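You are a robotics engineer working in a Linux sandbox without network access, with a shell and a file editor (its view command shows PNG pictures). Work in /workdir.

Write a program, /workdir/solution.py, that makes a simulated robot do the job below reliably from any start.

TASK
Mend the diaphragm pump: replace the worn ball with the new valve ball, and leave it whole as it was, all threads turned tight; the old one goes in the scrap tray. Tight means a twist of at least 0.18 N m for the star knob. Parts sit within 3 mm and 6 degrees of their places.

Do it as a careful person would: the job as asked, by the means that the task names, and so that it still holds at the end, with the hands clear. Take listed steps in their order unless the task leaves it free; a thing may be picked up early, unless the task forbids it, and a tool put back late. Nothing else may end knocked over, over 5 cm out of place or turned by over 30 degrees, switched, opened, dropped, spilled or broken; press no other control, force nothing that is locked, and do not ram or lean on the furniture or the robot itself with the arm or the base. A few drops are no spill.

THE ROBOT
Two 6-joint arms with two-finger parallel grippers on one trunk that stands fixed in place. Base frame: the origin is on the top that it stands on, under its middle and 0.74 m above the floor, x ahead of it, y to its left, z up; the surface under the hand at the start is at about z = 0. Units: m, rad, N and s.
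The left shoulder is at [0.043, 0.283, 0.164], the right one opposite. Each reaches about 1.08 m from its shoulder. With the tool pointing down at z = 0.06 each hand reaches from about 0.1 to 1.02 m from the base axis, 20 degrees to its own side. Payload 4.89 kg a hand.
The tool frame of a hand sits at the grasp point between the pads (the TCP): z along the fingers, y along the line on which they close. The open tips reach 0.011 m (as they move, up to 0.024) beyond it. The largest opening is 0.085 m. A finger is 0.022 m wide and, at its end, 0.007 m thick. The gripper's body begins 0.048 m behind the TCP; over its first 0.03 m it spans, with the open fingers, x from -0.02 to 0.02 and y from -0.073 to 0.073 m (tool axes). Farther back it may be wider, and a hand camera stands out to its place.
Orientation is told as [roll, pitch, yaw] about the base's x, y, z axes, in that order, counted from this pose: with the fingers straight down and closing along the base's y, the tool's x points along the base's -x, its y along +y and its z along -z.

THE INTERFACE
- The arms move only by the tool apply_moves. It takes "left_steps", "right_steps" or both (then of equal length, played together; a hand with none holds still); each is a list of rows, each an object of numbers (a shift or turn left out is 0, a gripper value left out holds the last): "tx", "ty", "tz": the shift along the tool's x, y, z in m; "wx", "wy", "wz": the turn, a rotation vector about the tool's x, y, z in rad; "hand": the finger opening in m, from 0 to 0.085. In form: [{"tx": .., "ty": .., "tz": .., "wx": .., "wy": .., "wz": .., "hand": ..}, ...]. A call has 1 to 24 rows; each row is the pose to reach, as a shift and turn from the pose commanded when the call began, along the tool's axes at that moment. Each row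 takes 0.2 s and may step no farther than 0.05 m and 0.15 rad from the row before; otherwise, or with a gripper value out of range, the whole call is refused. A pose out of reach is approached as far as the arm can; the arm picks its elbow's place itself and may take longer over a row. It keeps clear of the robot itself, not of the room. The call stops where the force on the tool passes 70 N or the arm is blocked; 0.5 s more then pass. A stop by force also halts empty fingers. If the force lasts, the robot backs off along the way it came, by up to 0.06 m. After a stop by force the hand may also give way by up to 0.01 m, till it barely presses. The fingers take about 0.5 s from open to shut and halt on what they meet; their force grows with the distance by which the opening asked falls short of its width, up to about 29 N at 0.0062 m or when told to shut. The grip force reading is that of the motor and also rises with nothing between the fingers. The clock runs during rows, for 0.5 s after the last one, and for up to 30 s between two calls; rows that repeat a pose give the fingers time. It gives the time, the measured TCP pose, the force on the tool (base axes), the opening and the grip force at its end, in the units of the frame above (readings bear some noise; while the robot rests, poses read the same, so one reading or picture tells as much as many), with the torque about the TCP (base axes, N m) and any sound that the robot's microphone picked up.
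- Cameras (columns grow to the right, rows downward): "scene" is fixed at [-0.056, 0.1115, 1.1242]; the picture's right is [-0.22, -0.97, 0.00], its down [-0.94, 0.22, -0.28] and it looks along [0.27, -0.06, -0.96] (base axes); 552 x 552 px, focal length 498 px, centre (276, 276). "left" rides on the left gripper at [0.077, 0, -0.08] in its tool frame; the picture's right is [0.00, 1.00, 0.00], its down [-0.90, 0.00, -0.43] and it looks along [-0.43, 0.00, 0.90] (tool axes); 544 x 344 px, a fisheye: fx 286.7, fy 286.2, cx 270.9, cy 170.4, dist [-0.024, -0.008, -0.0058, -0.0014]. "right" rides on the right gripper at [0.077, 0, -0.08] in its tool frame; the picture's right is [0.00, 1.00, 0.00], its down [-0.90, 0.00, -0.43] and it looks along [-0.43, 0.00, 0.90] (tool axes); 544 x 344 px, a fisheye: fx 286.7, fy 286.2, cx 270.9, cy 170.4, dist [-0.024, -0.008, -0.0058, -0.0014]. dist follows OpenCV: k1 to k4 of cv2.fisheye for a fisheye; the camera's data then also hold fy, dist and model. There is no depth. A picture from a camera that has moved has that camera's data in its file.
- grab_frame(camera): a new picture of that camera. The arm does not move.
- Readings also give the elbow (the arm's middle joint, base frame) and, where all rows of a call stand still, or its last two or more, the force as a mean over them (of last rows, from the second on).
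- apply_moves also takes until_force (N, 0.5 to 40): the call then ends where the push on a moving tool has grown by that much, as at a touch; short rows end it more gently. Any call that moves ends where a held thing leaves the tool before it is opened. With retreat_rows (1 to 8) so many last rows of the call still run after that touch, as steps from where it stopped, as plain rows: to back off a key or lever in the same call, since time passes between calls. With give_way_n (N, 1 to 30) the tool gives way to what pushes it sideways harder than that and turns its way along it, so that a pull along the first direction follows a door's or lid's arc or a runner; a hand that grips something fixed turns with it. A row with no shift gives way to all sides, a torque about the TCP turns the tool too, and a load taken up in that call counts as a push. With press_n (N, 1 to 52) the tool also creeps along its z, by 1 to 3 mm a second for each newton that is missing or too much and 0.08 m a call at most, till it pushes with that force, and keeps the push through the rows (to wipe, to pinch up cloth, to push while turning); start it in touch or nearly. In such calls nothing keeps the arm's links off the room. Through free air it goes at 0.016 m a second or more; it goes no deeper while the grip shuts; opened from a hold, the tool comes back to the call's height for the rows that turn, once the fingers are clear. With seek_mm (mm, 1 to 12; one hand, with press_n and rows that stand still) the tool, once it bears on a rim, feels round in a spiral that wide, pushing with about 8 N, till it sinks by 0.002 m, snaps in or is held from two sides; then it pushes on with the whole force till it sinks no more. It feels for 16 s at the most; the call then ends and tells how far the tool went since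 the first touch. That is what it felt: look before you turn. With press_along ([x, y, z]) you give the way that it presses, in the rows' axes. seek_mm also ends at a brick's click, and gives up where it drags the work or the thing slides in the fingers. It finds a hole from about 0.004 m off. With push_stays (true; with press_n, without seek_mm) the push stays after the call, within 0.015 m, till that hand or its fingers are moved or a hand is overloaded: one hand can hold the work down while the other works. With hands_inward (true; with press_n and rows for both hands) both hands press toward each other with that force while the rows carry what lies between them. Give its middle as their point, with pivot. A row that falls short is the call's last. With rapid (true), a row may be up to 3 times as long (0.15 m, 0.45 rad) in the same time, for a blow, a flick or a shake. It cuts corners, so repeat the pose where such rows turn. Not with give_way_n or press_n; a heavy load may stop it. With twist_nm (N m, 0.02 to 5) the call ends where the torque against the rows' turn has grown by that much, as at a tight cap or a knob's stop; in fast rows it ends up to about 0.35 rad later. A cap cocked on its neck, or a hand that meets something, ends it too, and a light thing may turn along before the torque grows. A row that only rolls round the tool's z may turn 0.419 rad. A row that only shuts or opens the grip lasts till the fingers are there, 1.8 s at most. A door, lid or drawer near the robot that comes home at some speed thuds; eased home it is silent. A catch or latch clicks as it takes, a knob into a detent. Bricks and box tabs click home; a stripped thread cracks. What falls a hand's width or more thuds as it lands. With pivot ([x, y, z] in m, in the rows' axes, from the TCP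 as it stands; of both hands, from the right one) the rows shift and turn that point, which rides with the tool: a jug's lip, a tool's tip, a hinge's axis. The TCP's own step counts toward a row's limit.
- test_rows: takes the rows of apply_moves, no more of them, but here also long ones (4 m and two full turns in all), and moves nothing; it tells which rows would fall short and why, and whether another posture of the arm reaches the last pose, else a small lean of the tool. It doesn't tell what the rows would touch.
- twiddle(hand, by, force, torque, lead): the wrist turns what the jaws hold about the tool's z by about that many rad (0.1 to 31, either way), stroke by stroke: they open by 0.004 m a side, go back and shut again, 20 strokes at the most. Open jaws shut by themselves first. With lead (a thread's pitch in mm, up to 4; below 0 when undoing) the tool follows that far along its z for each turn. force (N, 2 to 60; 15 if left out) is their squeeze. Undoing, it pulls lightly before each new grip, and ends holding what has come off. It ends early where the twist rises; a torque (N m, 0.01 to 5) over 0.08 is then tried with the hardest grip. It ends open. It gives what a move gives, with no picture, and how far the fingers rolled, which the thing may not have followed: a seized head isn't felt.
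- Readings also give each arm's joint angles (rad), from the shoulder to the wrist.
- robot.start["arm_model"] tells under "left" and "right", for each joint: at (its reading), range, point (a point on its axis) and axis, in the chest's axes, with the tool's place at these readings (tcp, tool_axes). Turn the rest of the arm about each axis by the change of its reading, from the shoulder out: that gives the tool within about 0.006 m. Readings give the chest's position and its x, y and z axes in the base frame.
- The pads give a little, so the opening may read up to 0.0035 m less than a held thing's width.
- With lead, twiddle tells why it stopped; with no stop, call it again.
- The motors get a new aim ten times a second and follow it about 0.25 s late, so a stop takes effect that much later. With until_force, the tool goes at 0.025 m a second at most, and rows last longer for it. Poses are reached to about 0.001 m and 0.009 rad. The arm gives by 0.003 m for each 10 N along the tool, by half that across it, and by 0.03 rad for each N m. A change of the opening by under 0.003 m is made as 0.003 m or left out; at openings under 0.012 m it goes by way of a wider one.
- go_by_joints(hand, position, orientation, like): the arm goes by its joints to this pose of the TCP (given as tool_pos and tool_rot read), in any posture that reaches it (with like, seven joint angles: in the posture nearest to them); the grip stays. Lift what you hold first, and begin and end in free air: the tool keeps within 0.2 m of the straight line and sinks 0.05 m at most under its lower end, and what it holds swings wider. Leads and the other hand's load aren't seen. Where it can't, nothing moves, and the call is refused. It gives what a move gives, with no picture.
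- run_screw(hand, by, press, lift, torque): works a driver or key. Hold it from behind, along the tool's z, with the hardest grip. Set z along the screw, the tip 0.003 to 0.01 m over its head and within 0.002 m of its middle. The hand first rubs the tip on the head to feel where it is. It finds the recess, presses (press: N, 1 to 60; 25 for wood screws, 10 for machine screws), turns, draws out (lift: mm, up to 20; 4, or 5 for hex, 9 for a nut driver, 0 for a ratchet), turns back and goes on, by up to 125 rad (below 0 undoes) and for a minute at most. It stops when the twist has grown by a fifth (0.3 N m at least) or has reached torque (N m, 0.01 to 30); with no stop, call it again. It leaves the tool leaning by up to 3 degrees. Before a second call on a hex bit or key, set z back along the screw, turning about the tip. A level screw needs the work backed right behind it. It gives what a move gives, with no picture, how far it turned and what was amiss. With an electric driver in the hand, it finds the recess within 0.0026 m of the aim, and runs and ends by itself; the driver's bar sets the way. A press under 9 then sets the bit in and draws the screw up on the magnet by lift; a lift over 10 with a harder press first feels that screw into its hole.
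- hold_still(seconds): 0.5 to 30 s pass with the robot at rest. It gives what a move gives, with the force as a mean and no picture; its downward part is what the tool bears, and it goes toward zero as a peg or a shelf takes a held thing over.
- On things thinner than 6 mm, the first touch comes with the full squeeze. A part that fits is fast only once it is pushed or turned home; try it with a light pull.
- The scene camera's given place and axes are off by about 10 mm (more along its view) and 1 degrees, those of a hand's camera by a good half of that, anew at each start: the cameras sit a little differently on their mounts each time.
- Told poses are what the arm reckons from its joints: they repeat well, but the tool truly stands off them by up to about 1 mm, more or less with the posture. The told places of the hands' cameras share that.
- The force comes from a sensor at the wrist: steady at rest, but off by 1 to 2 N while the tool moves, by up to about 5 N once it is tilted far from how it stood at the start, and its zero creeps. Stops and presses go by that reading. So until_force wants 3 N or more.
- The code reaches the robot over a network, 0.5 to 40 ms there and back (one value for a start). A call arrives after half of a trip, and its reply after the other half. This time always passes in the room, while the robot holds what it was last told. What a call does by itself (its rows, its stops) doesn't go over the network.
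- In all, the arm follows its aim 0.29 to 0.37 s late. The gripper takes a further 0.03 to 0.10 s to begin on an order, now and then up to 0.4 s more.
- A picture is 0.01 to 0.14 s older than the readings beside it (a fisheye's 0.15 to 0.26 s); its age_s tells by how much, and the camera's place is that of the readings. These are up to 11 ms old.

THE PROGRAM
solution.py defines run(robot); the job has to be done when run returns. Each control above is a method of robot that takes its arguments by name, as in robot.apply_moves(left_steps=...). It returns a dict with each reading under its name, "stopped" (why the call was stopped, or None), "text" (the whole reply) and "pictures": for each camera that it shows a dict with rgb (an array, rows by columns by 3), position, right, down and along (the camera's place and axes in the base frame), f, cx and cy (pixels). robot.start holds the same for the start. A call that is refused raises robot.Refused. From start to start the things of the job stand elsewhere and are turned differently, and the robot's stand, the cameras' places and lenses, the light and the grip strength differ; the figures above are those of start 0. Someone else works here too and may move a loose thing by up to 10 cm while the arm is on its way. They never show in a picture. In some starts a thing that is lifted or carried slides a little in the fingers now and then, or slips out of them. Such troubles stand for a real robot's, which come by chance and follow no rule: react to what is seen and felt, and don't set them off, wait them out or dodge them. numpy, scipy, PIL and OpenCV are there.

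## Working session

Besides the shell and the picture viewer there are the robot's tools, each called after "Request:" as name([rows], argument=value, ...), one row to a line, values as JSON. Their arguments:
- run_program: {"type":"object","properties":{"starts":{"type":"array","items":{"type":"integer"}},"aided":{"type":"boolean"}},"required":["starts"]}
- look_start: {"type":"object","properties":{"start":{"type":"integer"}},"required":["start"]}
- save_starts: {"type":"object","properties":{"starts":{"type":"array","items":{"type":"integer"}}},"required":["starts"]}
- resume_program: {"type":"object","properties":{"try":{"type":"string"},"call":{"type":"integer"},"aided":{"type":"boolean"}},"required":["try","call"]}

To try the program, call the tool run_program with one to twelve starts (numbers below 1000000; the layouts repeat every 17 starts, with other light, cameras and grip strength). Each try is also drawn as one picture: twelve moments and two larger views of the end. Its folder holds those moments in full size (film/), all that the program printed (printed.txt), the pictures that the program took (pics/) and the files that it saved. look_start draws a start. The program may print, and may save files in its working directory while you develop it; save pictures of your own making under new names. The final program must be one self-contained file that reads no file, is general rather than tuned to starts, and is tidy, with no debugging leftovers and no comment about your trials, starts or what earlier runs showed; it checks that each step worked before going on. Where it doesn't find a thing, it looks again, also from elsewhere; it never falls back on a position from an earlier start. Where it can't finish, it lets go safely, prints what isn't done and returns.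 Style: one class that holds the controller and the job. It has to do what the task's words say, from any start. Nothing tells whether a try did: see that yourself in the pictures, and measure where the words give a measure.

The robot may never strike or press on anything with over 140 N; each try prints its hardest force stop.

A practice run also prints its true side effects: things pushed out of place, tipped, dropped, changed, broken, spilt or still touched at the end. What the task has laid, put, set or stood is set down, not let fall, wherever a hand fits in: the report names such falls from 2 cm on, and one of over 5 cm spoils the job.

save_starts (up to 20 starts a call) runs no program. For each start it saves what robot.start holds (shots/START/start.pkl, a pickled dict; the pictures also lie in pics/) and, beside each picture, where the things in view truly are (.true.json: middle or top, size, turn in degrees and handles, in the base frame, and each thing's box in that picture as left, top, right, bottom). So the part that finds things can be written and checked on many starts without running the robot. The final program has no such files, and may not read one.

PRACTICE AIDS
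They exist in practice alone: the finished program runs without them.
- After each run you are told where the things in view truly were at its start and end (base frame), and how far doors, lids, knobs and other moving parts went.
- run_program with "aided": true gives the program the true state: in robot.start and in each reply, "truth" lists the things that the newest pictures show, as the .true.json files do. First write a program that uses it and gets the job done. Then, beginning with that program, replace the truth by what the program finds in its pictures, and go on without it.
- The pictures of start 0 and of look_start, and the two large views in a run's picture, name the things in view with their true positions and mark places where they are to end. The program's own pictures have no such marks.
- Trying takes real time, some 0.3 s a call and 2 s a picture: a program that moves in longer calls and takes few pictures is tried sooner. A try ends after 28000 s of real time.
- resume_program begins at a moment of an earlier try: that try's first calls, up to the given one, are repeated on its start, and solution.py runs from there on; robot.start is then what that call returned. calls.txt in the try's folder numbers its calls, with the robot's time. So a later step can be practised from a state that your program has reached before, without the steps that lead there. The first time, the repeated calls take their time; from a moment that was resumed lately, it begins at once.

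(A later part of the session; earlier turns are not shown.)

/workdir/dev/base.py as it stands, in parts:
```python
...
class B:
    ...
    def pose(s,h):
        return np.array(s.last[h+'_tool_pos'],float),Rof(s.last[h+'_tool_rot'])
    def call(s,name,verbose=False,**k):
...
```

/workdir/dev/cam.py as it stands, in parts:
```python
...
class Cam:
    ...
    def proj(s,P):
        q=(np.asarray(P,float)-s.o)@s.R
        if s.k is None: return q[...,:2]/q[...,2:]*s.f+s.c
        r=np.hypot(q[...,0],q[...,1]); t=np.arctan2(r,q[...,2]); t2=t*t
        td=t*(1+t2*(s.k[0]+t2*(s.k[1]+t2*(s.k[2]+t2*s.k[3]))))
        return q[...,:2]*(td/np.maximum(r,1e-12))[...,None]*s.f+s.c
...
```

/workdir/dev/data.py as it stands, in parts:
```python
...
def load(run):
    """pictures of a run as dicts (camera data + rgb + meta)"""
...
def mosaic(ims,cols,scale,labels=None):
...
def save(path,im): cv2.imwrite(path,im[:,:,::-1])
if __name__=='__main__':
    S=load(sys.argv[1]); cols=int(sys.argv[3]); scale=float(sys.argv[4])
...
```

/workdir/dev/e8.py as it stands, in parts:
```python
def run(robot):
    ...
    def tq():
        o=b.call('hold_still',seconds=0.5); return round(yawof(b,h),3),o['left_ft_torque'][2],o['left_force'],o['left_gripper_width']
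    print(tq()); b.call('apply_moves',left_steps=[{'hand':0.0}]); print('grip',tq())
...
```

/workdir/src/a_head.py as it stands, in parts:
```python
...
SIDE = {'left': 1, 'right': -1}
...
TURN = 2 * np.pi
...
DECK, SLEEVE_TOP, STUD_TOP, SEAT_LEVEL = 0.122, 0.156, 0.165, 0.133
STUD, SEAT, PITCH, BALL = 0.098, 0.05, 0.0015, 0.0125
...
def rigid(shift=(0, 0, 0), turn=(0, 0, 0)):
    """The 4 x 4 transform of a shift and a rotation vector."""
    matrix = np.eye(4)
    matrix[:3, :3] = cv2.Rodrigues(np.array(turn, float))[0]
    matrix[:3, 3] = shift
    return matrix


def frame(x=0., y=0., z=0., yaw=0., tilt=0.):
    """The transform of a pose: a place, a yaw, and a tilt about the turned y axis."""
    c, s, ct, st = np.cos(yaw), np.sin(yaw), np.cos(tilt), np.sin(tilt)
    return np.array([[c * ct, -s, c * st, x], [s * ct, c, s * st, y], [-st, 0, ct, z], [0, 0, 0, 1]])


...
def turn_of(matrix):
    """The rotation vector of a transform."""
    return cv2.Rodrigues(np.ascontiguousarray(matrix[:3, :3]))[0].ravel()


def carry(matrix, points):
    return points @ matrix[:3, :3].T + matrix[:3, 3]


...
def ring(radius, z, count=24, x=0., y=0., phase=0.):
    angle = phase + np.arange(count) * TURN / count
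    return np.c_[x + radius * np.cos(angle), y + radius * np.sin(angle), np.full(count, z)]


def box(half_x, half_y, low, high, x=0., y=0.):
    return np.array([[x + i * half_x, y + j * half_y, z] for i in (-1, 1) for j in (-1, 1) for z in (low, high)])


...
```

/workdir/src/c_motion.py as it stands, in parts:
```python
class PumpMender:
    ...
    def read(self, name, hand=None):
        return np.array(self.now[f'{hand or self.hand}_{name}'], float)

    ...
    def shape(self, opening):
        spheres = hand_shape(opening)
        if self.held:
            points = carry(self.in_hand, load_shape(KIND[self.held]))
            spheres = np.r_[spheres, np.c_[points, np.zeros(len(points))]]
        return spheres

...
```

View /workdir/v/a.png

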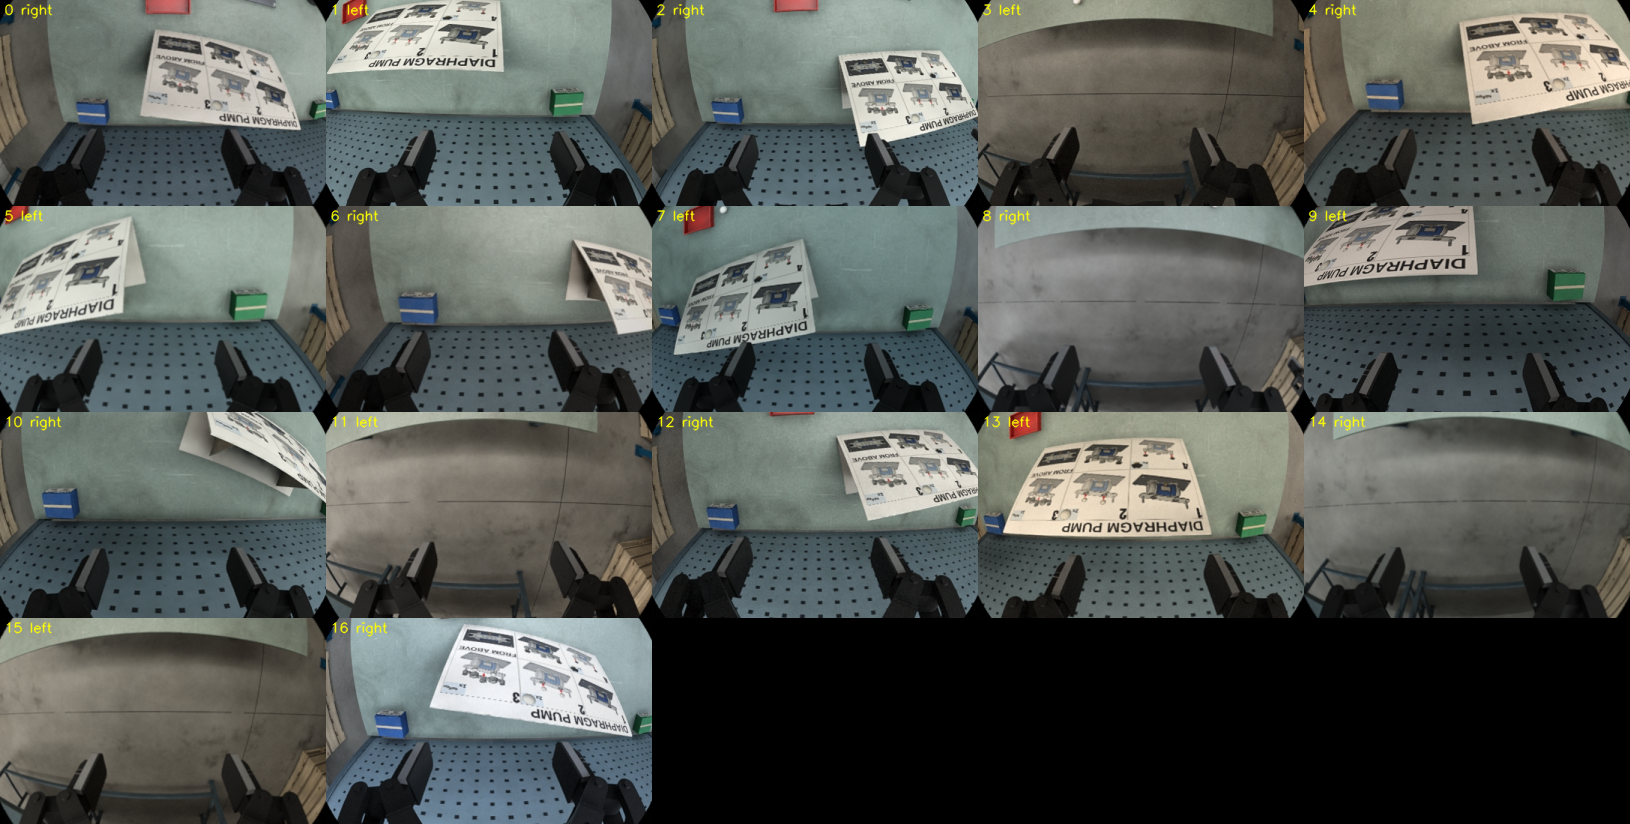

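```bash
cd /workdir; cat > dev/chroma.py <<'E'
import sys; sys.path.insert(0,'dev')
from data import *
from cam import Cam
def norm(p):
    c=Cam(p)
    X,Y=np.meshgrid(np.arange(0.0,0.33,0.01),np.arange(-0.35,0.35,0.01))
    uv=c.proj(np.stack([X.ravel(),Y.ravel(),0*X.ravel()],-1)).round().astype(int)
    ok=(uv[:,0]>=0)&(uv[:,0]<544)&(uv[:,1]>=0)&(uv[:,1]<344)
    L=np.log(cv2.GaussianBlur(p['rgb'].astype(np.float32),(0,0),1.0)+8)
    s=L[uv[ok,1],uv[ok,0]]
    m=np.median(s,0)
    f=np.c_[s[:,0]-s[:,2],(s[:,0]+s[:,2])/2-s[:,1],s.mean(1)]
    m=np.median(f,0)
    F=np.stack([L[...,0]-L[...,2],(L[...,0]+L[...,2])/2-L[...,1],L.mean(2)],-1)-m
    return F,m
if __name__=='__main__':
    ims=[]
    for a in sys.argv[1:]:
        r,i=a.split(':'); p=load('runs/'+r)[int(i)]
        F,m=norm(p); print(a,m.round(3))
        g=lambda x:np.repeat(np.clip(128+x,0,255).astype(np.uint8)[...,None],3,2)
        ims+=[p['rgb'],g(F[...,0]*400),g(F[...,1]*800)]
    save('v/a.png',mosaic(ims,3,1))
E
python3 - <<'E'
import sys; sys.path.insert(0,'/workdir/dev')
from data import *
for r in ('015_start3','015_start4'):
    S=load('/workdir/runs/'+r); print(r,[(i,s['tag']) for i,s in enumerate(S) if i>13])
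E
python3 dev/chroma.py 015_start3:4 015_start4:25 011_start8:2 015_start1:1
```

```text
015_start3 [(14, 'hand first knob'), (15, 'hand first knob'), (16, 'again first knob'), (17, 'hand second knob'), (18, 'hand second knob'), (19, 'again second knob'), (20, 'again manifold'), (21, 'jaws manifold'), (22, 'hand manifold'), (23, 'hand manifold'), (24, 'again manifold'), (25, 'seats'), (26, 'tray'), (27, 'again worn ball'), (28, 'jaws worn ball'), (29, 'hand worn ball'), (30, 'tray'), (31, 'hand worn ball'), (32, 'again worn ball'), (33, 'again new ball'), (34, 'jaws new ball'), (35, 'hand new ball'), (36, 'hand new ball'), (37, 'again new ball'), (38, 'again manifold'), (39, 'jaws manifold'), (40, 'hand manifold'), (41, 'hand manifold'), (42, 'again manifold'), (43, 'again first knob'), (44, 'again first knob'), (45, 'jaws first knob'), (46, 'hand first knob'), (47, 'hand first knob'), (48, 'again first knob'), (49, 'again second knob'), (50, 'jaws second knob'), (51, 'hand second knob'), (52, 'hand second knob'), (53, 'again second knob')]
015_start4 [(14, 'hand first knob'), (15, 'hand first knob'), (16, 'again first knob'), (17, 'hand second knob'), (18, 'hand second knob'), (19, 'again second knob'), (20, 'again manifold'), (21, 'jaws manifold'), (22, 'hand manifold'), (23, 'hand manifold'), (24, 'again manifold'), (25, 'seats'), (26, 'tray'), (27, 'again worn ball'), (28, 'jaws worn ball'), (29, 'hand worn ball'), (30, 'tray'), (31, 'hand worn ball'), (32, 'again worn ball'), (33, 'again new ball'), (34, 'jaws new ball'), (35, 'hand new ball'), (36, 'hand new ball'), (37, 'again new ball'), (38, 'again manifold'), (39, 'jaws manifold'), (40, 'hand manifold'), (41, 'hand manifold'), (42, 'again manifold'), (43, 'again first knob'), (44, 'jaws first knob'), (45, 'hand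 first knob'), (46, 'hand first knob'), (47, 'again first knob'), (48, 'again second knob'), (49, 'jaws second knob'), (50, 'hand second knob'), (51, 'hand second knob'), (52, 'again second knob')]
015_start3:4 [ 0.063 -0.073  4.852]
015_start4:25 [ 0.053 -0.068  4.747]
011_start8:2 [-0.047 -0.066  5.242]
015_start1:1 [-0.026 -0.071  5.01 ]
```

View /workdir/v/a.png

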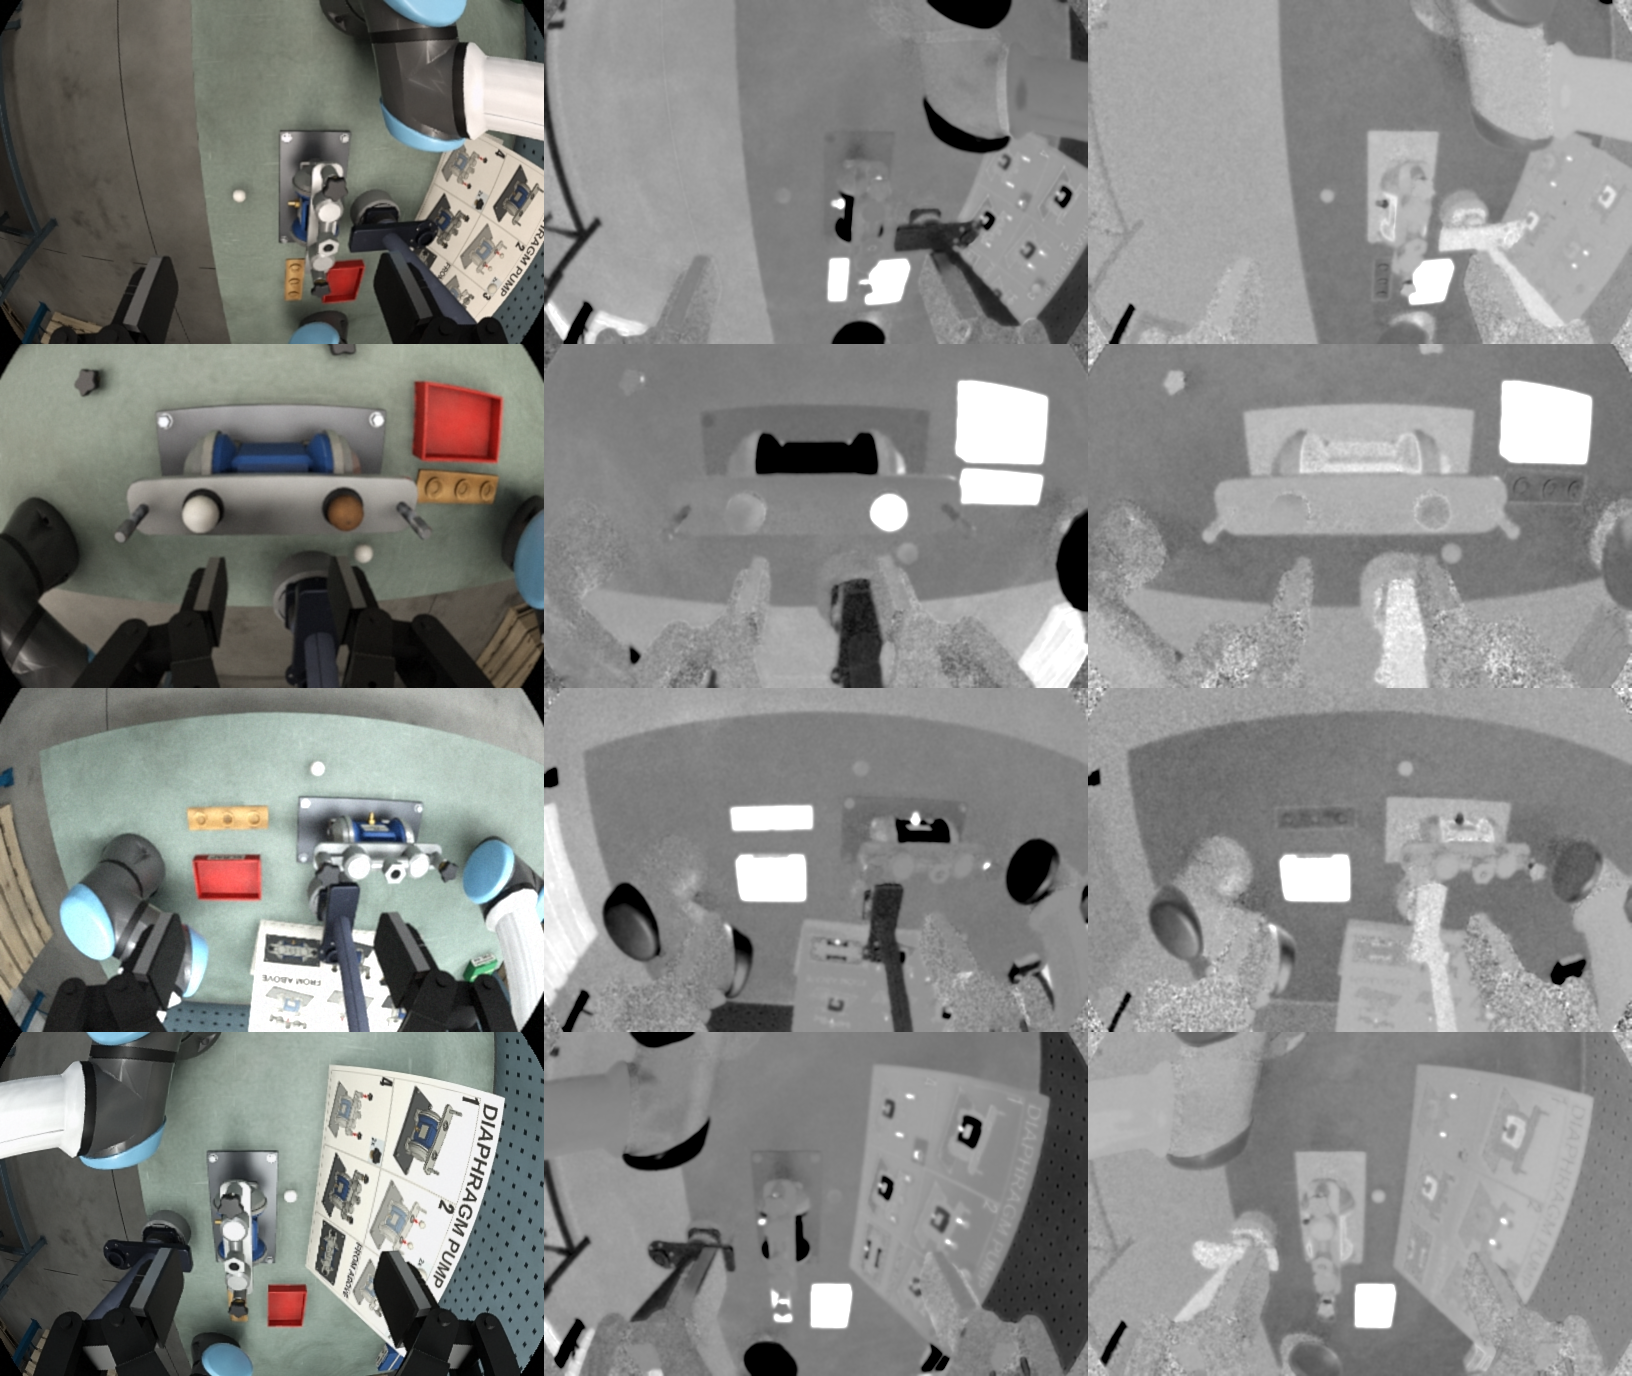

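```bash
cd /workdir; python3 - <<'E'
import sys; sys.path.insert(0,'dev')
from data import *
from cam import Cam
np.set_printoptions(precision=3,suppress=True,linewidth=200)
def feat(p):
    L=np.log(cv2.GaussianBlur(p['rgb'].astype(np.float32),(0,0),1.0)+8)
    return np.stack([L[...,0]-L[...,2],(L[...,0]+L[...,2])/2-L[...,1],L.mean(2)],-1)
for r in ('015_start1','015_start3','015_start4','015_start6'):
    S=load('runs/'+r); ref={}; col={}; bench={'left':[],'right':[]}
    for i,p in enumerate(S):
        F=feat(p); f=F.reshape(-1,3); f=f[f[:,2]>np.median(f[:,2])-0.3]
        if p['cam'] not in ref:
            g=f[f[:,1]<np.percentile(f[:,1],35)]; ref[p['cam']]=np.median(g,0)
        m=ref[p['cam']]
        for _ in range(4):
            k=(np.abs(f[:,0]-m[0])<0.06)&(np.abs(f[:,1]-m[1])<0.025); m=np.median(f[k],0)
        bench[p['cam']].append(np.r_[m,k.mean(),f[k].std(0)])
        c=Cam(p)
        for t in p['truth']:
            if 'centre' not in t: continue
            P=np.array(t['centre'])+[0,0,{'star knob':0.011,'outlet manifold':0.005}.get(t['name'],0)]
            u=c.proj(P).round().astype(int)
            if 5<u[0]<539 and 5<u[1]<300: col.setdefault(t['name'],[]).append(np.median(F[u[1]-2:u[1]+3,u[0]-2:u[0]+3].reshape(-1,3),0)-m)
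    print(r)
    for h,b in bench.items():
        b=np.array(b); print(' ',h,'min',b.min(0),'max',b.max(0))
    for n,v in col.items():
        print('  %-16s'%n,len(v),*[np.percentile(np.array(v)[:,k],[10,50,90]) for k in range(3)])
E
```

```text
015_start1
  left min [-0.046 -0.093  4.735  0.279  0.009  0.006  0.118] max [-0.027 -0.076  5.061  0.657  0.023  0.011  0.283]
  right min [-0.004 -0.073  4.917  0.321  0.009  0.007  0.119] max [ 0.001 -0.055  5.177  0.749  0.011  0.012  0.268]
  valve ball       33 [0.007 0.027 0.064] [0.061 0.07  0.083] [0.257 0.49  0.669]
  outlet manifold  27 [-0.014  0.024  0.074] [0.047 0.058 0.066] [-1.183 -0.62   0.232]
  star knob        57 [-0.03  -0.009  0.023] [0.036 0.075 0.086] [-1.654 -0.813 -0.357]
  leaflet          10 [0.038 0.078 0.09 ] [0.047 0.058 0.06 ] [0.031 0.144 0.156]
  ball rest        18 [0.04  0.624 0.742] [-0.019 -0.008  0.057] [-0.526 -0.285 -0.12 ]
  scrap tray       25 [0.586 1.116 1.274] [0.16  0.54  0.616] [-0.912 -0.319 -0.237]
  worn ball        8 [0.593 0.646 0.702] [0.036 0.056 0.074] [-1.473 -1.068 -0.49 ]
015_start3
  left min [ 0.097 -0.085  4.726  0.345  0.01   0.007  0.121] max [ 0.105 -0.077  5.051  0.768  0.015  0.009  0.254]
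  right min [ 0.054 -0.082  4.57   0.337  0.01   0.005  0.11 ] max [ 0.061 -0.075  4.856  0.837  0.018  0.007  0.181]
  valve ball       42 [-0.052  0.012  0.042] [0.007 0.059 0.067] [-0.489  0.06   0.605]
  outlet manifold  33 [-0.022  0.     0.046] [0.029 0.06  0.073] [-0.746 -0.444  0.271]
  star knob        76 [-0.02   0.005  0.064] [0.005 0.067 0.084] [-1.559 -1.166 -0.146]
  ball rest        38 [0.03  0.642 0.758] [-0.026 -0.013  0.077] [-0.849 -0.24   0.086]
  scrap tray       29 [0.232 1.271 1.353] [0.059 0.596 0.642] [-0.969 -0.552 -0.332]
  leaflet          6 [-0.097  0.049  0.09 ] [-0.003  0.06   0.098] [-0.332  0.182  0.368]
  worn ball        16 [0.176 0.627 0.973] [0.06  0.074 0.246] [-1.427 -0.995 -0.389]
015_start4
  left min [ 0.045 -0.079  4.893  0.383  0.008  0.005  0.116] max [ 0.053 -0.068  5.238  0.988  0.012  0.009  0.256]
  right min [ 0.123 -0.079  4.611  0.419  0.01   0.007  0.154] max [ 0.136 -0.065  5.122  0.809  0.016  0.011  0.428]
  valve ball       42 [-0.011  0.037  0.109] [0.049 0.058 0.067] [-1.265  0.164  0.411]
  outlet manifold  32 [-0.019  0.01   0.038] [0.037 0.059 0.07 ] [-0.74  -0.117  0.416]
  star knob        69 [-0.013  0.013  0.037] [0.05  0.075 0.087] [-1.531 -0.759 -0.29 ]
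  scrap tray       30 [0.459 1.06  1.238] [0.067 0.506 0.59 ] [-0.943 -0.402 -0.321]
  ball rest        28 [0.646 0.731 0.802] [-0.036 -0.024  0.029] [-0.802 -0.448 -0.306]
  leaflet          12 [-0.027  0.078  0.086] [0.048 0.058 0.083] [-0.255 -0.044  0.012]
  worn ball        15 [0.278 0.691 0.728] [0.037 0.072 0.096] [-1.453 -0.72  -0.349]
015_start6
  left min [-0.018 -0.071  4.93   0.425  0.008  0.005  0.084] max [-0.016 -0.061  5.223  0.75   0.009  0.01   0.192]
  right min [ 0.018 -0.065  4.895  0.494  0.008  0.007  0.121] max [ 0.019 -0.053  5.147  0.689  0.009  0.01   0.194]
  valve ball       12 [0.031 0.052 0.062] [0.045 0.048 0.056] [0.183 0.321 0.401]
  outlet manifold  16 [0.005 0.015 0.024] [0.04  0.056 0.062] [-1.179 -0.026  0.261]
  star knob        29 [-0.013  0.009  0.019] [0.063 0.071 0.082] [-1.353 -0.696 -0.358]
  ball rest        9 [0.442 0.659 0.727] [-0.029 -0.018  0.041] [-0.991 -0.302 -0.211]
  leaflet          4 [0.073 0.077 0.08 ] [0.047 0.053 0.064] [-1.193 -0.018  0.06 ]
  scrap tray       9 [0.723 1.131 1.227] [0.383 0.546 0.584] [-0.473 -0.383 -0.084]
```

```bash
cd /workdir; python3 dev/data.py runs/015_start3 v/a.png 3 1.0 24 25 33 34 38 39 16 45 40; python3 - <<'E'
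import sys; sys.path.insert(0,'/workdir/dev')
from data import *
for r in ('002_start0','006_start0','007_start0'):
    S=load('/workdir/runs/'+r); print(r,len(S),[(i,s.get('tag'),np.round(s['position'],2).tolist()) for i,s in enumerate(S)][:40])
E
```

```text
002_start0 13 [(0, 'a', [0.17, 0.2, 0.48]), (1, 'b', [0.09, 0.15, 0.38]), (2, 'c', [0.17, 0.23, 0.38]), (3, '', [-0.06, 0.11, 1.12]), (4, 'd', [0.16, 0.22, 0.3]), (5, 'e', [0.16, 0.13, 0.3]), (6, 'f', [0.24, 0.05, 0.3]), (7, '', [-0.06, 0.11, 1.12]), (8, 'g', [0.24, 0.05, 0.38]), (9, 'h', [0.2, 0.05, 0.4]), (10, 'i', [0.27, 0.05, 0.34]), (11, 'j', [0.09, 0.05, 0.38]), (12, 'k', [0.09, 0.05, 0.3])]
006_start0 20 [(0, 'knob', [0.28, -0.17, 0.18]), (1, 'noknobs', [0.16, 0.13, 0.38]), (2, 'noknobs', [0.16, 0.13, 0.3]), (3, 'pre', [0.16, 0.13, 0.26]), (4, 'grip', [0.16, 0.13, 0.26]), (5, 'lift', [0.16, 0.13, 0.26]), (6, 'lift', [0.16, 0.13, 0.28]), (7, 'lift', [0.16, 0.13, 0.32]), (8, 'carry', [0.3, 0.28, 0.32]), (9, 'carry', [0.32, 0.34, 0.15]), (10, 'set', [0.32, 0.34, 0.14]), (11, 'up', [0.32, 0.34, 0.2]), (12, 'up', [0.32, 0.34, 0.33]), (13, 'balls', [0.09, 0.05, 0.34]), (14, 'balls', [0.09, 0.05, 0.28]), (15, 'balls', [0.09, 0.1, 0.27]), (16, 'balls', [0.09, -0.0, 0.27]), (17, 'balls', [0.16, 0.13, 0.33]), (18, 'balls', [0.24, 0.05, 0.29]), (19, '', [-0.06, 0.11, 1.12])]
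007_start0 21 [(0, 'worn', [0.17, -0.08, 0.29]), (1, 'worn', [0.16, -0.08, 0.23]), (2, 'worn held', [0.17, -0.08, 0.23]), (3, 'worn lifted', [0.16, -0.08, 0.29]), (4, 'over tray', [0.26, -0.29, 0.29]), (5, 'in tray', [0.26, -0.29, 0.12]), (6, 'in tray', [0.26, -0.29, 0.23]), (7, 'to ball', [0.06, -0.22, 0.28]), (8, 'over ball', [0.02, -0.18, 0.18]), (9, 'at ball', [0.02, -0.18, 0.11]), (10, 'held', [0.02, -0.18, 0.11]), (11, 'held', [0.16, -0.08, 0.29]), (12, 'seat', [0.17, -0.08, 0.23]), (13, 'seated', [0.16, -0.08, 0.29]), (14, 'man', [0.16, 0.13, 0.32]), (15, 'man', [0.16, 0.13, 0.28]), (16, 'man', [0.16, 0.13, 0.26]), (17, 'man', [0.16, 0.13, 0.33]), (18, 'knob', [0.28, 0.3, 0.18]), (19, 'knob', [0.28, 0.3, 0.11]), (20, 'knob', [0.09, 0.15, 0.29])]
```

View /workdir/v/a.png

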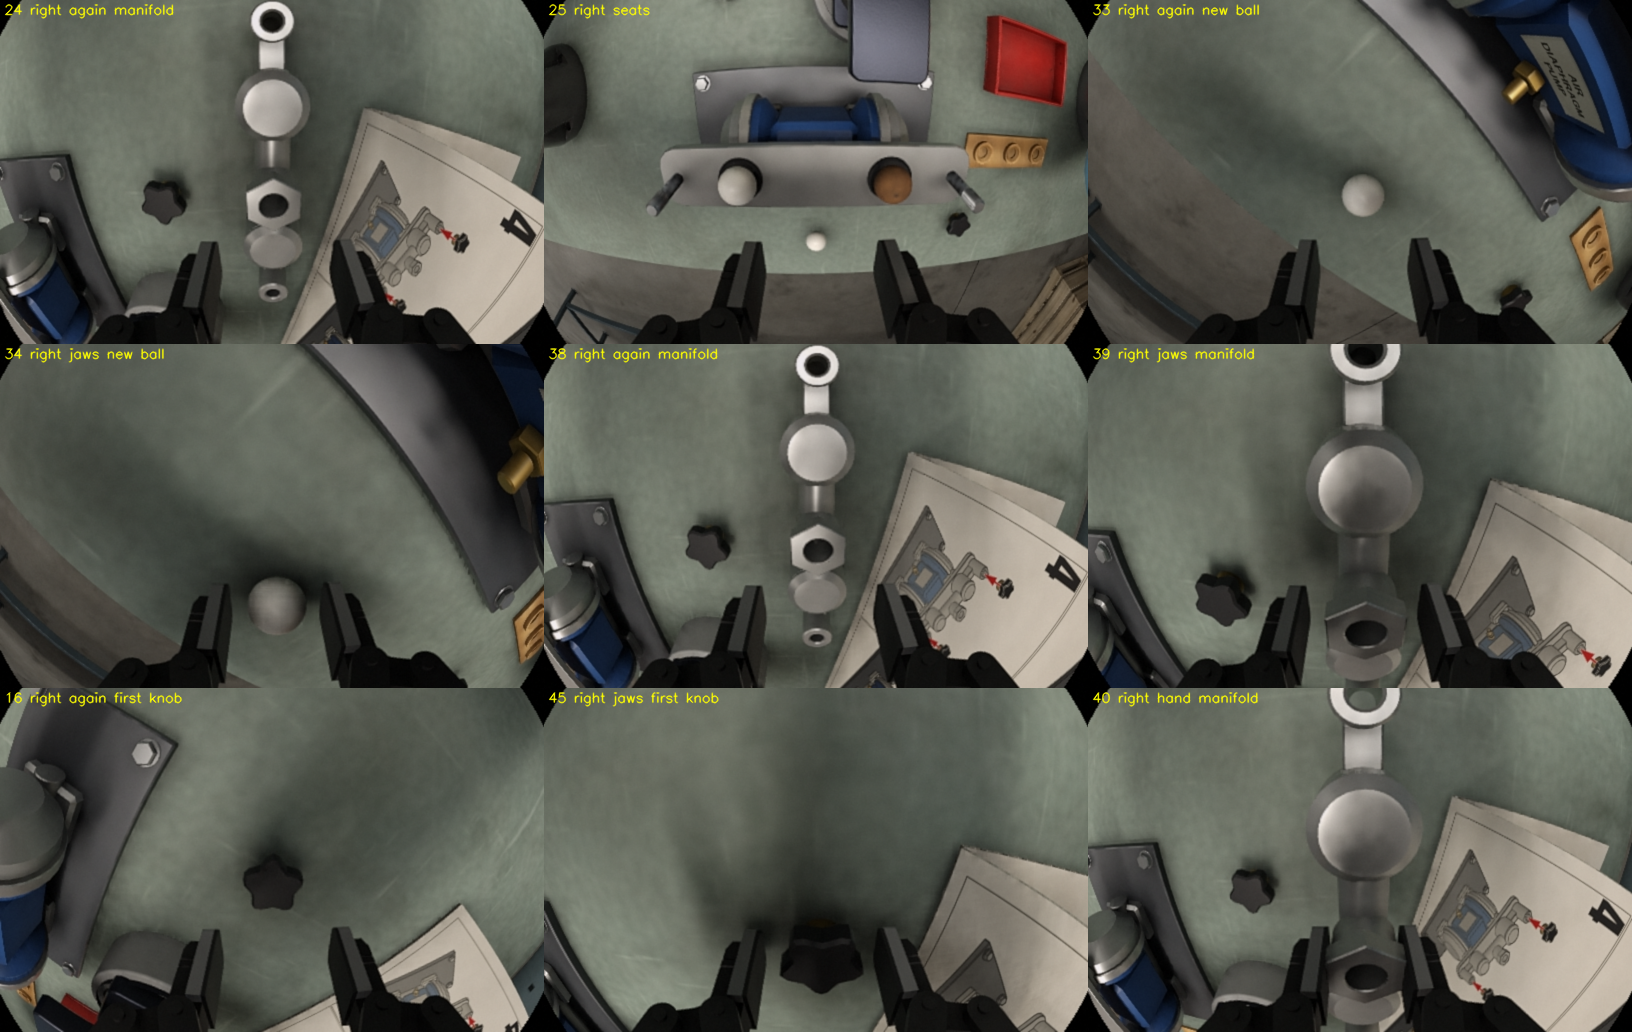

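```bash
cd /workdir; cp -r src src_v1; cat > dev/core0.py <<'E'
"""prototype of the vision core"""
import cv2, numpy as np, sys
from types import SimpleNamespace
sys.path.insert(0,'/workdir/dev')
exec(open('/workdir/src_v1/a_head.py').read())

def ramp(values, low, high):
    return np.clip((values - low) / (high - low), 0, 1)

def tones(rgb):
    log = np.log(cv2.GaussianBlur(rgb.astype(np.float32), (0, 0), 0.9) + 8)
    return log @ np.array([[1, 0, -1], [0.5, -1, 0.5], [1 / 3] * 3], np.float32).T

def bench_tone(tone, guess=None):
    pixels = tone[::4, ::4].reshape(-1, 3)
    pixels = pixels[pixels[:, 2] > np.median(pixels[:, 2]) - 0.3]
    if guess is None:
        guess = np.median(pixels[pixels[:, 1] < np.percentile(pixels[:, 1], 35)], axis=0)
    for _ in range(3):
        alike = (np.abs(pixels - guess)[:, :2] < [0.06, 0.02]).all(axis=1)
        guess = np.median(pixels[alike], axis=0)
    return guess

def looks(tone):
    warm, tint, light = np.moveaxis(tone, -1, 0)
    solid = np.maximum(ramp(tint, 0.008, 0.048), ramp(np.abs(warm), 0.1, 0.3))
    plain = solid * ramp(np.abs(warm), 0.3, 0.18)
    return {'solid': solid, 'dark': solid * ramp(light, -0.1, -0.6), 'white': plain * ramp(light, -0.7, -0.2),
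            'brown': ramp(warm, 0.2, 0.45) * ramp(tint, 0.4, 0.2), 'red': ramp(tint, 0.15, 0.35), 'blue': ramp(warm, -0.25, -0.5)}

def lens(view, points):
    radius = np.hypot(points[..., 0], points[..., 1]) + 1e-9
    angle = np.minimum(np.arctan2(radius, points[..., 2]), 1.4)
    bent = angle * np.polyval(np.r_[view.dist[::-1], 1], angle ** 2)
    return (points[..., :2] * (bent / radius)[..., None] * view.focal + view.centre).astype(np.float32)

def sample(image, pixels):
    return cv2.remap(image, pixels, None, cv2.INTER_LINEAR, borderValue=float('nan'))

def rim(piece, spacing=0.01):
    """Points along the outline of a convex piece given in camera axes, and the outward directions there."""
    corners = piece[cv2.convexHull((piece[:, :2] / np.maximum(piece[:, 2:], 0.01)).astype(np.float32), returnPoints=False)[:, 0]]
    sides = np.roll(corners, -1, 0) - corners
    outward = np.cross(sides, corners)
    size = np.linalg.norm(outward, axis=1) + 1e-12
    run = np.r_[0, np.cumsum(size / (corners ** 2).sum(axis=1))]
    side, share = np.divmod(np.interp(np.arange(spacing / 2, run[-1], spacing), run, np.arange(len(run))), 1)
    side = side.astype(int)
    return corners[side] + sides[side] * share[:, None], (outward / size[:, None])[side]

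def finger(opening, side):
    half = opening / 2
    tip = -np.interp(opening, [0.025, 0.05, 0.085], [0.024, 0.021, 0.011])
    pad = box(0.011, 0.004, tip, tip + 0.04, y=side * (half + 0.004))
    link = np.r_[box(0.02, 0.016, tip + 0.04, tip + 0.041, y=side * (half + 0.017)), box(0.02, 0.035, 0.07, 0.071, y=side * 0.04)]
    return [pad, link]

def make_view(p, guess=None):
    eye = np.eye(4); u, _, vt = np.linalg.svd(np.array([p['right'], p['down'], p['along']], float).T)
    eye[:3, :3] = u @ vt; eye[:3, 3] = p['position']
    hand = p.get('cam') or p.get('hand')
    v = SimpleNamespace(eye=eye, hand=hand, focal=np.array([p['f'], p['fy']]), centre=np.array([p['cx'], p['cy']]), dist=np.array(p['dist']), rgb=p['rgb'], p=p)
    tone = tones(p['rgb']); v.bench = bench_tone(tone, guess)
    hidden = np.ones(tone.shape[:2], np.uint8)
    cv2.circle(hidden, tuple(map(int, v.centre)), 290, 0, -1)
    if 'read' in p:
        r = p['read']; roll, pitch, yaw = r[hand + '_tool_rot']
        v.H = frame(*r[hand + '_tool_pos'], yaw, pitch) @ rigid(turn=(roll, 0, 0))
        for side in (-1, 1):
            for piece in finger(r[hand + '_gripper_width'], side):
                cv2.fillPoly(hidden, [lens(v, rim(carry(np.linalg.inv(eye) @ v.H, piece))[0]).astype(np.int32)], 1)
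    v.hidden = cv2.dilate(hidden, np.ones((9, 9))) > 0
    v.looks = {k: np.where(v.hidden, np.nan, m).astype(np.float32) for k, m in looks(tone - v.bench.astype(np.float32)).items()}
    return v

def edges(view, eye, pieces, look, reach):
    rims = [rim(carry(np.linalg.inv(eye), piece)) for piece in pieces]
    points, outward = (np.concatenate(part) for part in zip(*rims))
    which = np.concatenate([np.full(len(r[0]), i) for i, r in enumerate(rims)])
    pixel = np.linalg.norm(points, axis=1, keepdims=True) / view.focal[0]
    steps = np.arange(-reach - 3, reach + 4)
    across = lens(view, points[:, None] + (outward * pixel)[:, None] * steps[:, None])
    body = np.zeros(view.rgb.shape[:2], np.float32)
    for r in rims:
        if len(r[0]): cv2.fillPoly(body, [(lens(view, r[0]) * 8).astype(np.int32)], 1, shift=3)
    profile = sample(view.looks[look], across)
    mid = reach + 3
    seen = (sample(body, across[:, mid + 2:mid + 4]).max(axis=1) < 0.3) & ~np.isnan(profile[:, mid - 3:mid + 4]).any(axis=1)
    profile = profile[seen]
    drop = np.nan_to_num(cv2.filter2D(profile, -1, np.array([[1, 1, 0, -1, -1]], np.float32) / 2)[:, 2:-2]) if seen.any() else np.zeros((0, 2 * reach + 3))
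    best = (drop[:, 1:-1] - 0.3 * np.abs(steps[3:-3]) / reach).argmax(axis=1) + 1
    a, b, c = (drop[np.arange(len(best)), best + k] for k in (-1, 0, 1))
    miss = best - reach - 1 + np.clip((c - a) / np.maximum(2 * (2 * b - a - c), 1e-3), -1, 1)
    return SimpleNamespace(points=points[seen], lever=(outward / pixel)[seen], miss=miss, strength=np.clip(b, 0, 1) * (b > 0.3), which=which[seen],
                           inside=profile[:, mid - 3])

def fit(views, mount, pieces, place, look, slack, reaches=(14, 10, 6, 3, 2, 2)):
    start, mount0 = place.copy(), mount.copy(); total = np.zeros(12); slack = np.array(slack, float)
    for reach in reaches:
        rows, miss, weight, E = [], [], [], []
        for view in views:
            eye = view.eye @ mount
            e = edges(view, eye, [carry(place, piece) for piece in pieces], look, reach); E.append(e)
            lever, arm = e.lever @ eye[:3, :3].T, carry(eye, e.points) - place[:3, 3]
            rows.append(np.c_[lever, np.cross(arm, lever), -e.lever, -np.cross(e.points, e.lever)])
            miss.append(e.miss); weight.append(e.strength)
        rows, miss, weight = np.concatenate(rows) * slack, np.concatenate(miss), np.concatenate(weight)
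        step = np.zeros(12)
        for _ in range(4):
            w = weight / (1 + ((miss - rows @ step) / (0.3 * reach)) ** 2) / 4
            step = np.linalg.solve(rows.T @ (rows * w[:, None]) + np.eye(12), rows.T @ (w * miss) - total)
        total += step; step = step * slack
        place = rigid(place[:3, 3] + step[:3], step[3:6]) @ rigid(-place[:3, 3]) @ place
        mount = mount @ rigid(step[6:9], step[9:])
    return place, mount, E, ((np.abs(miss) < 1.2) & (weight > 0)).mean()

def overlay(view, mount, pieces, look='solid', scale=3, reach=3):
    eye = view.eye @ mount
    im = cv2.resize(view.rgb, None, fx=scale, fy=scale, interpolation=cv2.INTER_CUBIC)
    for piece in pieces:
        for u in lens(view, rim(carry(np.linalg.inv(eye), piece))[0]): cv2.circle(im, tuple(((u + 0.5) * scale - 0.5).round().astype(int).tolist()), 1, (0, 255, 255), -1)
    e = edges(view, eye, pieces, look, reach)
    for u, s, m in zip(lens(view, e.points), e.strength, e.miss):
        cv2.circle(im, tuple(((u + 0.5) * scale - 0.5).round().astype(int).tolist()), 2, (255, 0, 0) if s == 0 else (0, 255, 0) if abs(m) < 1.2 else (255, 255, 0), -1)
    return im

def lathe(profile, y=0., count=20, phase=0.):
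    return np.concatenate([ring(r, z, count, y=y, phase=phase) for r, z in profile])
def lying(points, z):
    return points[:, [0, 2, 1]] + [0, 0, z]
def views_of(run, pick=None):
    from data import load
    S = load('/workdir/runs/' + run); ref = {}; out = []
    for i, p in enumerate(S):
        if p.get('model') != 'fisheye': out.append(None); continue
        h = p.get('cam') or p.get('hand')
        if pick is not None and h in ref and not pick(i, p): out.append(None); continue
        v = make_view(p, ref.get(h)); ref.setdefault(h, v.bench); v.i = i; v.tag = p.get('tag'); out.append(v)
    return out
def true_place(t):
    if 'top' in t: return frame(t['top'][0], t['top'][1], 0, np.radians(t['yaw'] + 90))
    c = np.array(t['centre']); yaw = np.radians(t['yaw'])
    if 'ball' in t['name'] and 'rest' not in t['name']: return frame(*c)
    if 'knob' in t['name']: return frame(*c, yaw) @ frame(-0.0012, 0, -0.011)
    return frame(c[0], c[1], c[2] - t['size'][2] / 2, yaw + np.pi / 2)
E
cat > dev/shapes0.py <<'E'
from core0 import *
P=dict(px=0.0575,py=0.11,pz=0.008,dx=0.023,dy=0.1125,dr=0.012,dz=0.114,sr=0.011,dome=0.021,dome2=0.017,domez=0.03,rib=0.006,ribz=0.03,rib0=0.0,tube=0.011,tubez=0.02,hexz=0.01,
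       kr=0.0125,kl=0.0058,kc=0.0135,kz=0.012,hub=0.007)
def knob(P):
    return [lathe([(P['hub'],0),(P['hub'],P['kz'])],count=10),lathe([(P['kc'],P['kz']),(P['kc'],0.022)],count=10)]+[carry(frame(yaw=k*TURN/5),np.r_[lathe([(P['kl'],P['kz']),(P['kl'],0.022)],count=12)+[P['kr'],0,0],box(0.001,P.get('kb',0.008),P['kz'],0.022,x=0.008)]) for k in range(5)]
def manifold(P):
    out=[lathe([(0.0173,P['hexz']),(0.0173,0.054)],count=6,phase=np.pi/6),lying(lathe([(P['tube'],-SEAT),(P['tube'],SEAT)],count=12),P['tubez'])]
    for e in (-1,1):
        out+=[lathe([(P['sr'],0),(P['sr'],0.034)],y=e*STUD),lathe([(P['dome'],0),(P['dome'],P['domez']),(P['dome2'],0.035)],y=e*SEAT),box(P['rib'],0.02,P['rib0'],P['ribz'],y=e*0.075)]
    return out
def pump(P):
    deck=np.concatenate([lathe([(P['dr'],P['dz']),(P['dr'],DECK)],y=j*(P['dy']-P['dr']),count=12)+[i*(P['dx']-P['dr']),0,0] for i in (-1,1) for j in (-1,1)])
    return [box(P['px'],P['py'],0,P['pz']),deck,lying(lathe([(0.025,-0.075),(0.045,-0.06),(0.045,-0.045)]),0.064),lying(lathe([(0.025,0.075),(0.045,0.06),(0.045,0.045)]),0.064),box(0.03,0.045,0.03,0.1)]
def closed(P):
    return pump(P)+[p+[0,0,DECK] for p in manifold(P)]+[carry(frame(0,e*STUD,SLEEVE_TOP,-np.pi/2),p) for e in (-1,1) for p in knob(P)]
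E
cat > dev/t1.py <<'E'
from shapes0 import *
from data import mosaic,save
import time
np.set_printoptions(precision=2,suppress=True,linewidth=200)
for run in ('015_start4','015_start3','015_start1','015_start6'):
    V=views_of(run,lambda i,p:i<14)
    t=[t for t in V[8].p['truth'] if t['name']=='outlet manifold'][0]; T=true_place(t); T[2,3]=0
    print(run,[ (t['name'],t['centre'],t['yaw']) for t in V[8].p['truth'] if t['name'] in('outlet manifold','star knob')])
    for h in SIDE:
        vs=[v for v in V if v and v.hand==h and v.tag=='pump']
        t0=time.time()
        pl,m,E,q=fit(vs,np.eye(4),closed(P),T@frame(0.004,-0.004,0,0.03),'solid',[.01,.01,0,0,0,.1,.005,.005,.005,.01,.01,.01])
        d=np.linalg.inv(T)@pl
        print(h,'%.2f s'%(time.time()-t0),'q %.2f'%q,d[:3,3]*1000,np.degrees(turn_of(d)),'mount',m[:3,3]*1000,np.degrees(turn_of(m)))
        if run=='015_start4' and h=='left': save('/workdir/v/a.png',mosaic([overlay(v,m,[carry(pl,p) for p in closed(P)])[0:800,300:1350] for v in vs],2,0.85))
E
cd dev; python3 t1.py
```

```text
015_start4 [('outlet manifold', [0.165, 0.05, 0.149], -90.0), ('star knob', [0.165, 0.147, 0.167], -90.0), ('star knob', [0.165, -0.049, 0.167], -90.0)]
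left 0.19 s q 0.34 [ 0.79 -1.1   0.  ] [0.   0.   0.35] mount [ 1.83 -6.11 -1.89] [-1.86 -1.32 -0.62]
right 0.26 s q 0.35 [-0.36 -0.53  0.  ] [0.  0.  0.4] mount [-10.01   0.01   4.68] [-1.61  1.51  0.85]
015_start3 [('outlet manifold', [0.135, -0.05, 0.149], 90.0), ('star knob', [0.135, -0.147, 0.167], 90.0), ('star knob', [0.135, 0.049, 0.167], 90.0)]
left 0.24 s q 0.31 [ 1.92 -0.05  0.  ] [0.   0.   0.47] mount [ 9.88 -1.22  0.93] [-1.51 -1.6  -0.95]
right 0.25 s q 0.32 [ 0.71 -0.92  0.  ] [0.   0.   0.15] mount [  4.32 -15.02  10.63] [-1.33 -1.27 -0.7 ]
015_start1 [('outlet manifold', [0.165, 0.05, 0.149], -90.0), ('star knob', [0.165, 0.147, 0.167], -90.0), ('star knob', [0.165, -0.049, 0.167], -90.0)]
left 0.25 s q 0.26 [0.18 0.18 0.  ] [ 0.   0.  -0.7] mount [-3.16 -6.16 -0.53] [-2.7  -0.22 -0.05]
right 0.24 s q 0.34 [ 0.23 -0.01  0.  ] [0.   0.   0.37] mount [ 4.19 -4.67  3.23] [-2.02 -1.52 -0.79]
015_start6 [('outlet manifold', [0.165, 0.05, 0.149], -90.0), ('star knob', [0.165, 0.147, 0.167], -90.0), ('star knob', [0.165, -0.049, 0.167], -90.0)]
left 0.25 s q 0.35 [0.76 0.04 0.  ] [0.   0.   0.06] mount [ 5.89 -6.8   8.95] [-1.68 -1.27 -0.73]
right 0.19 s q 0.35 [ 0.47 -0.43  0.  ] [0.   0.   0.25] mount [4.43 0.39 4.29] [-1.97 -1.35 -0.73]
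```

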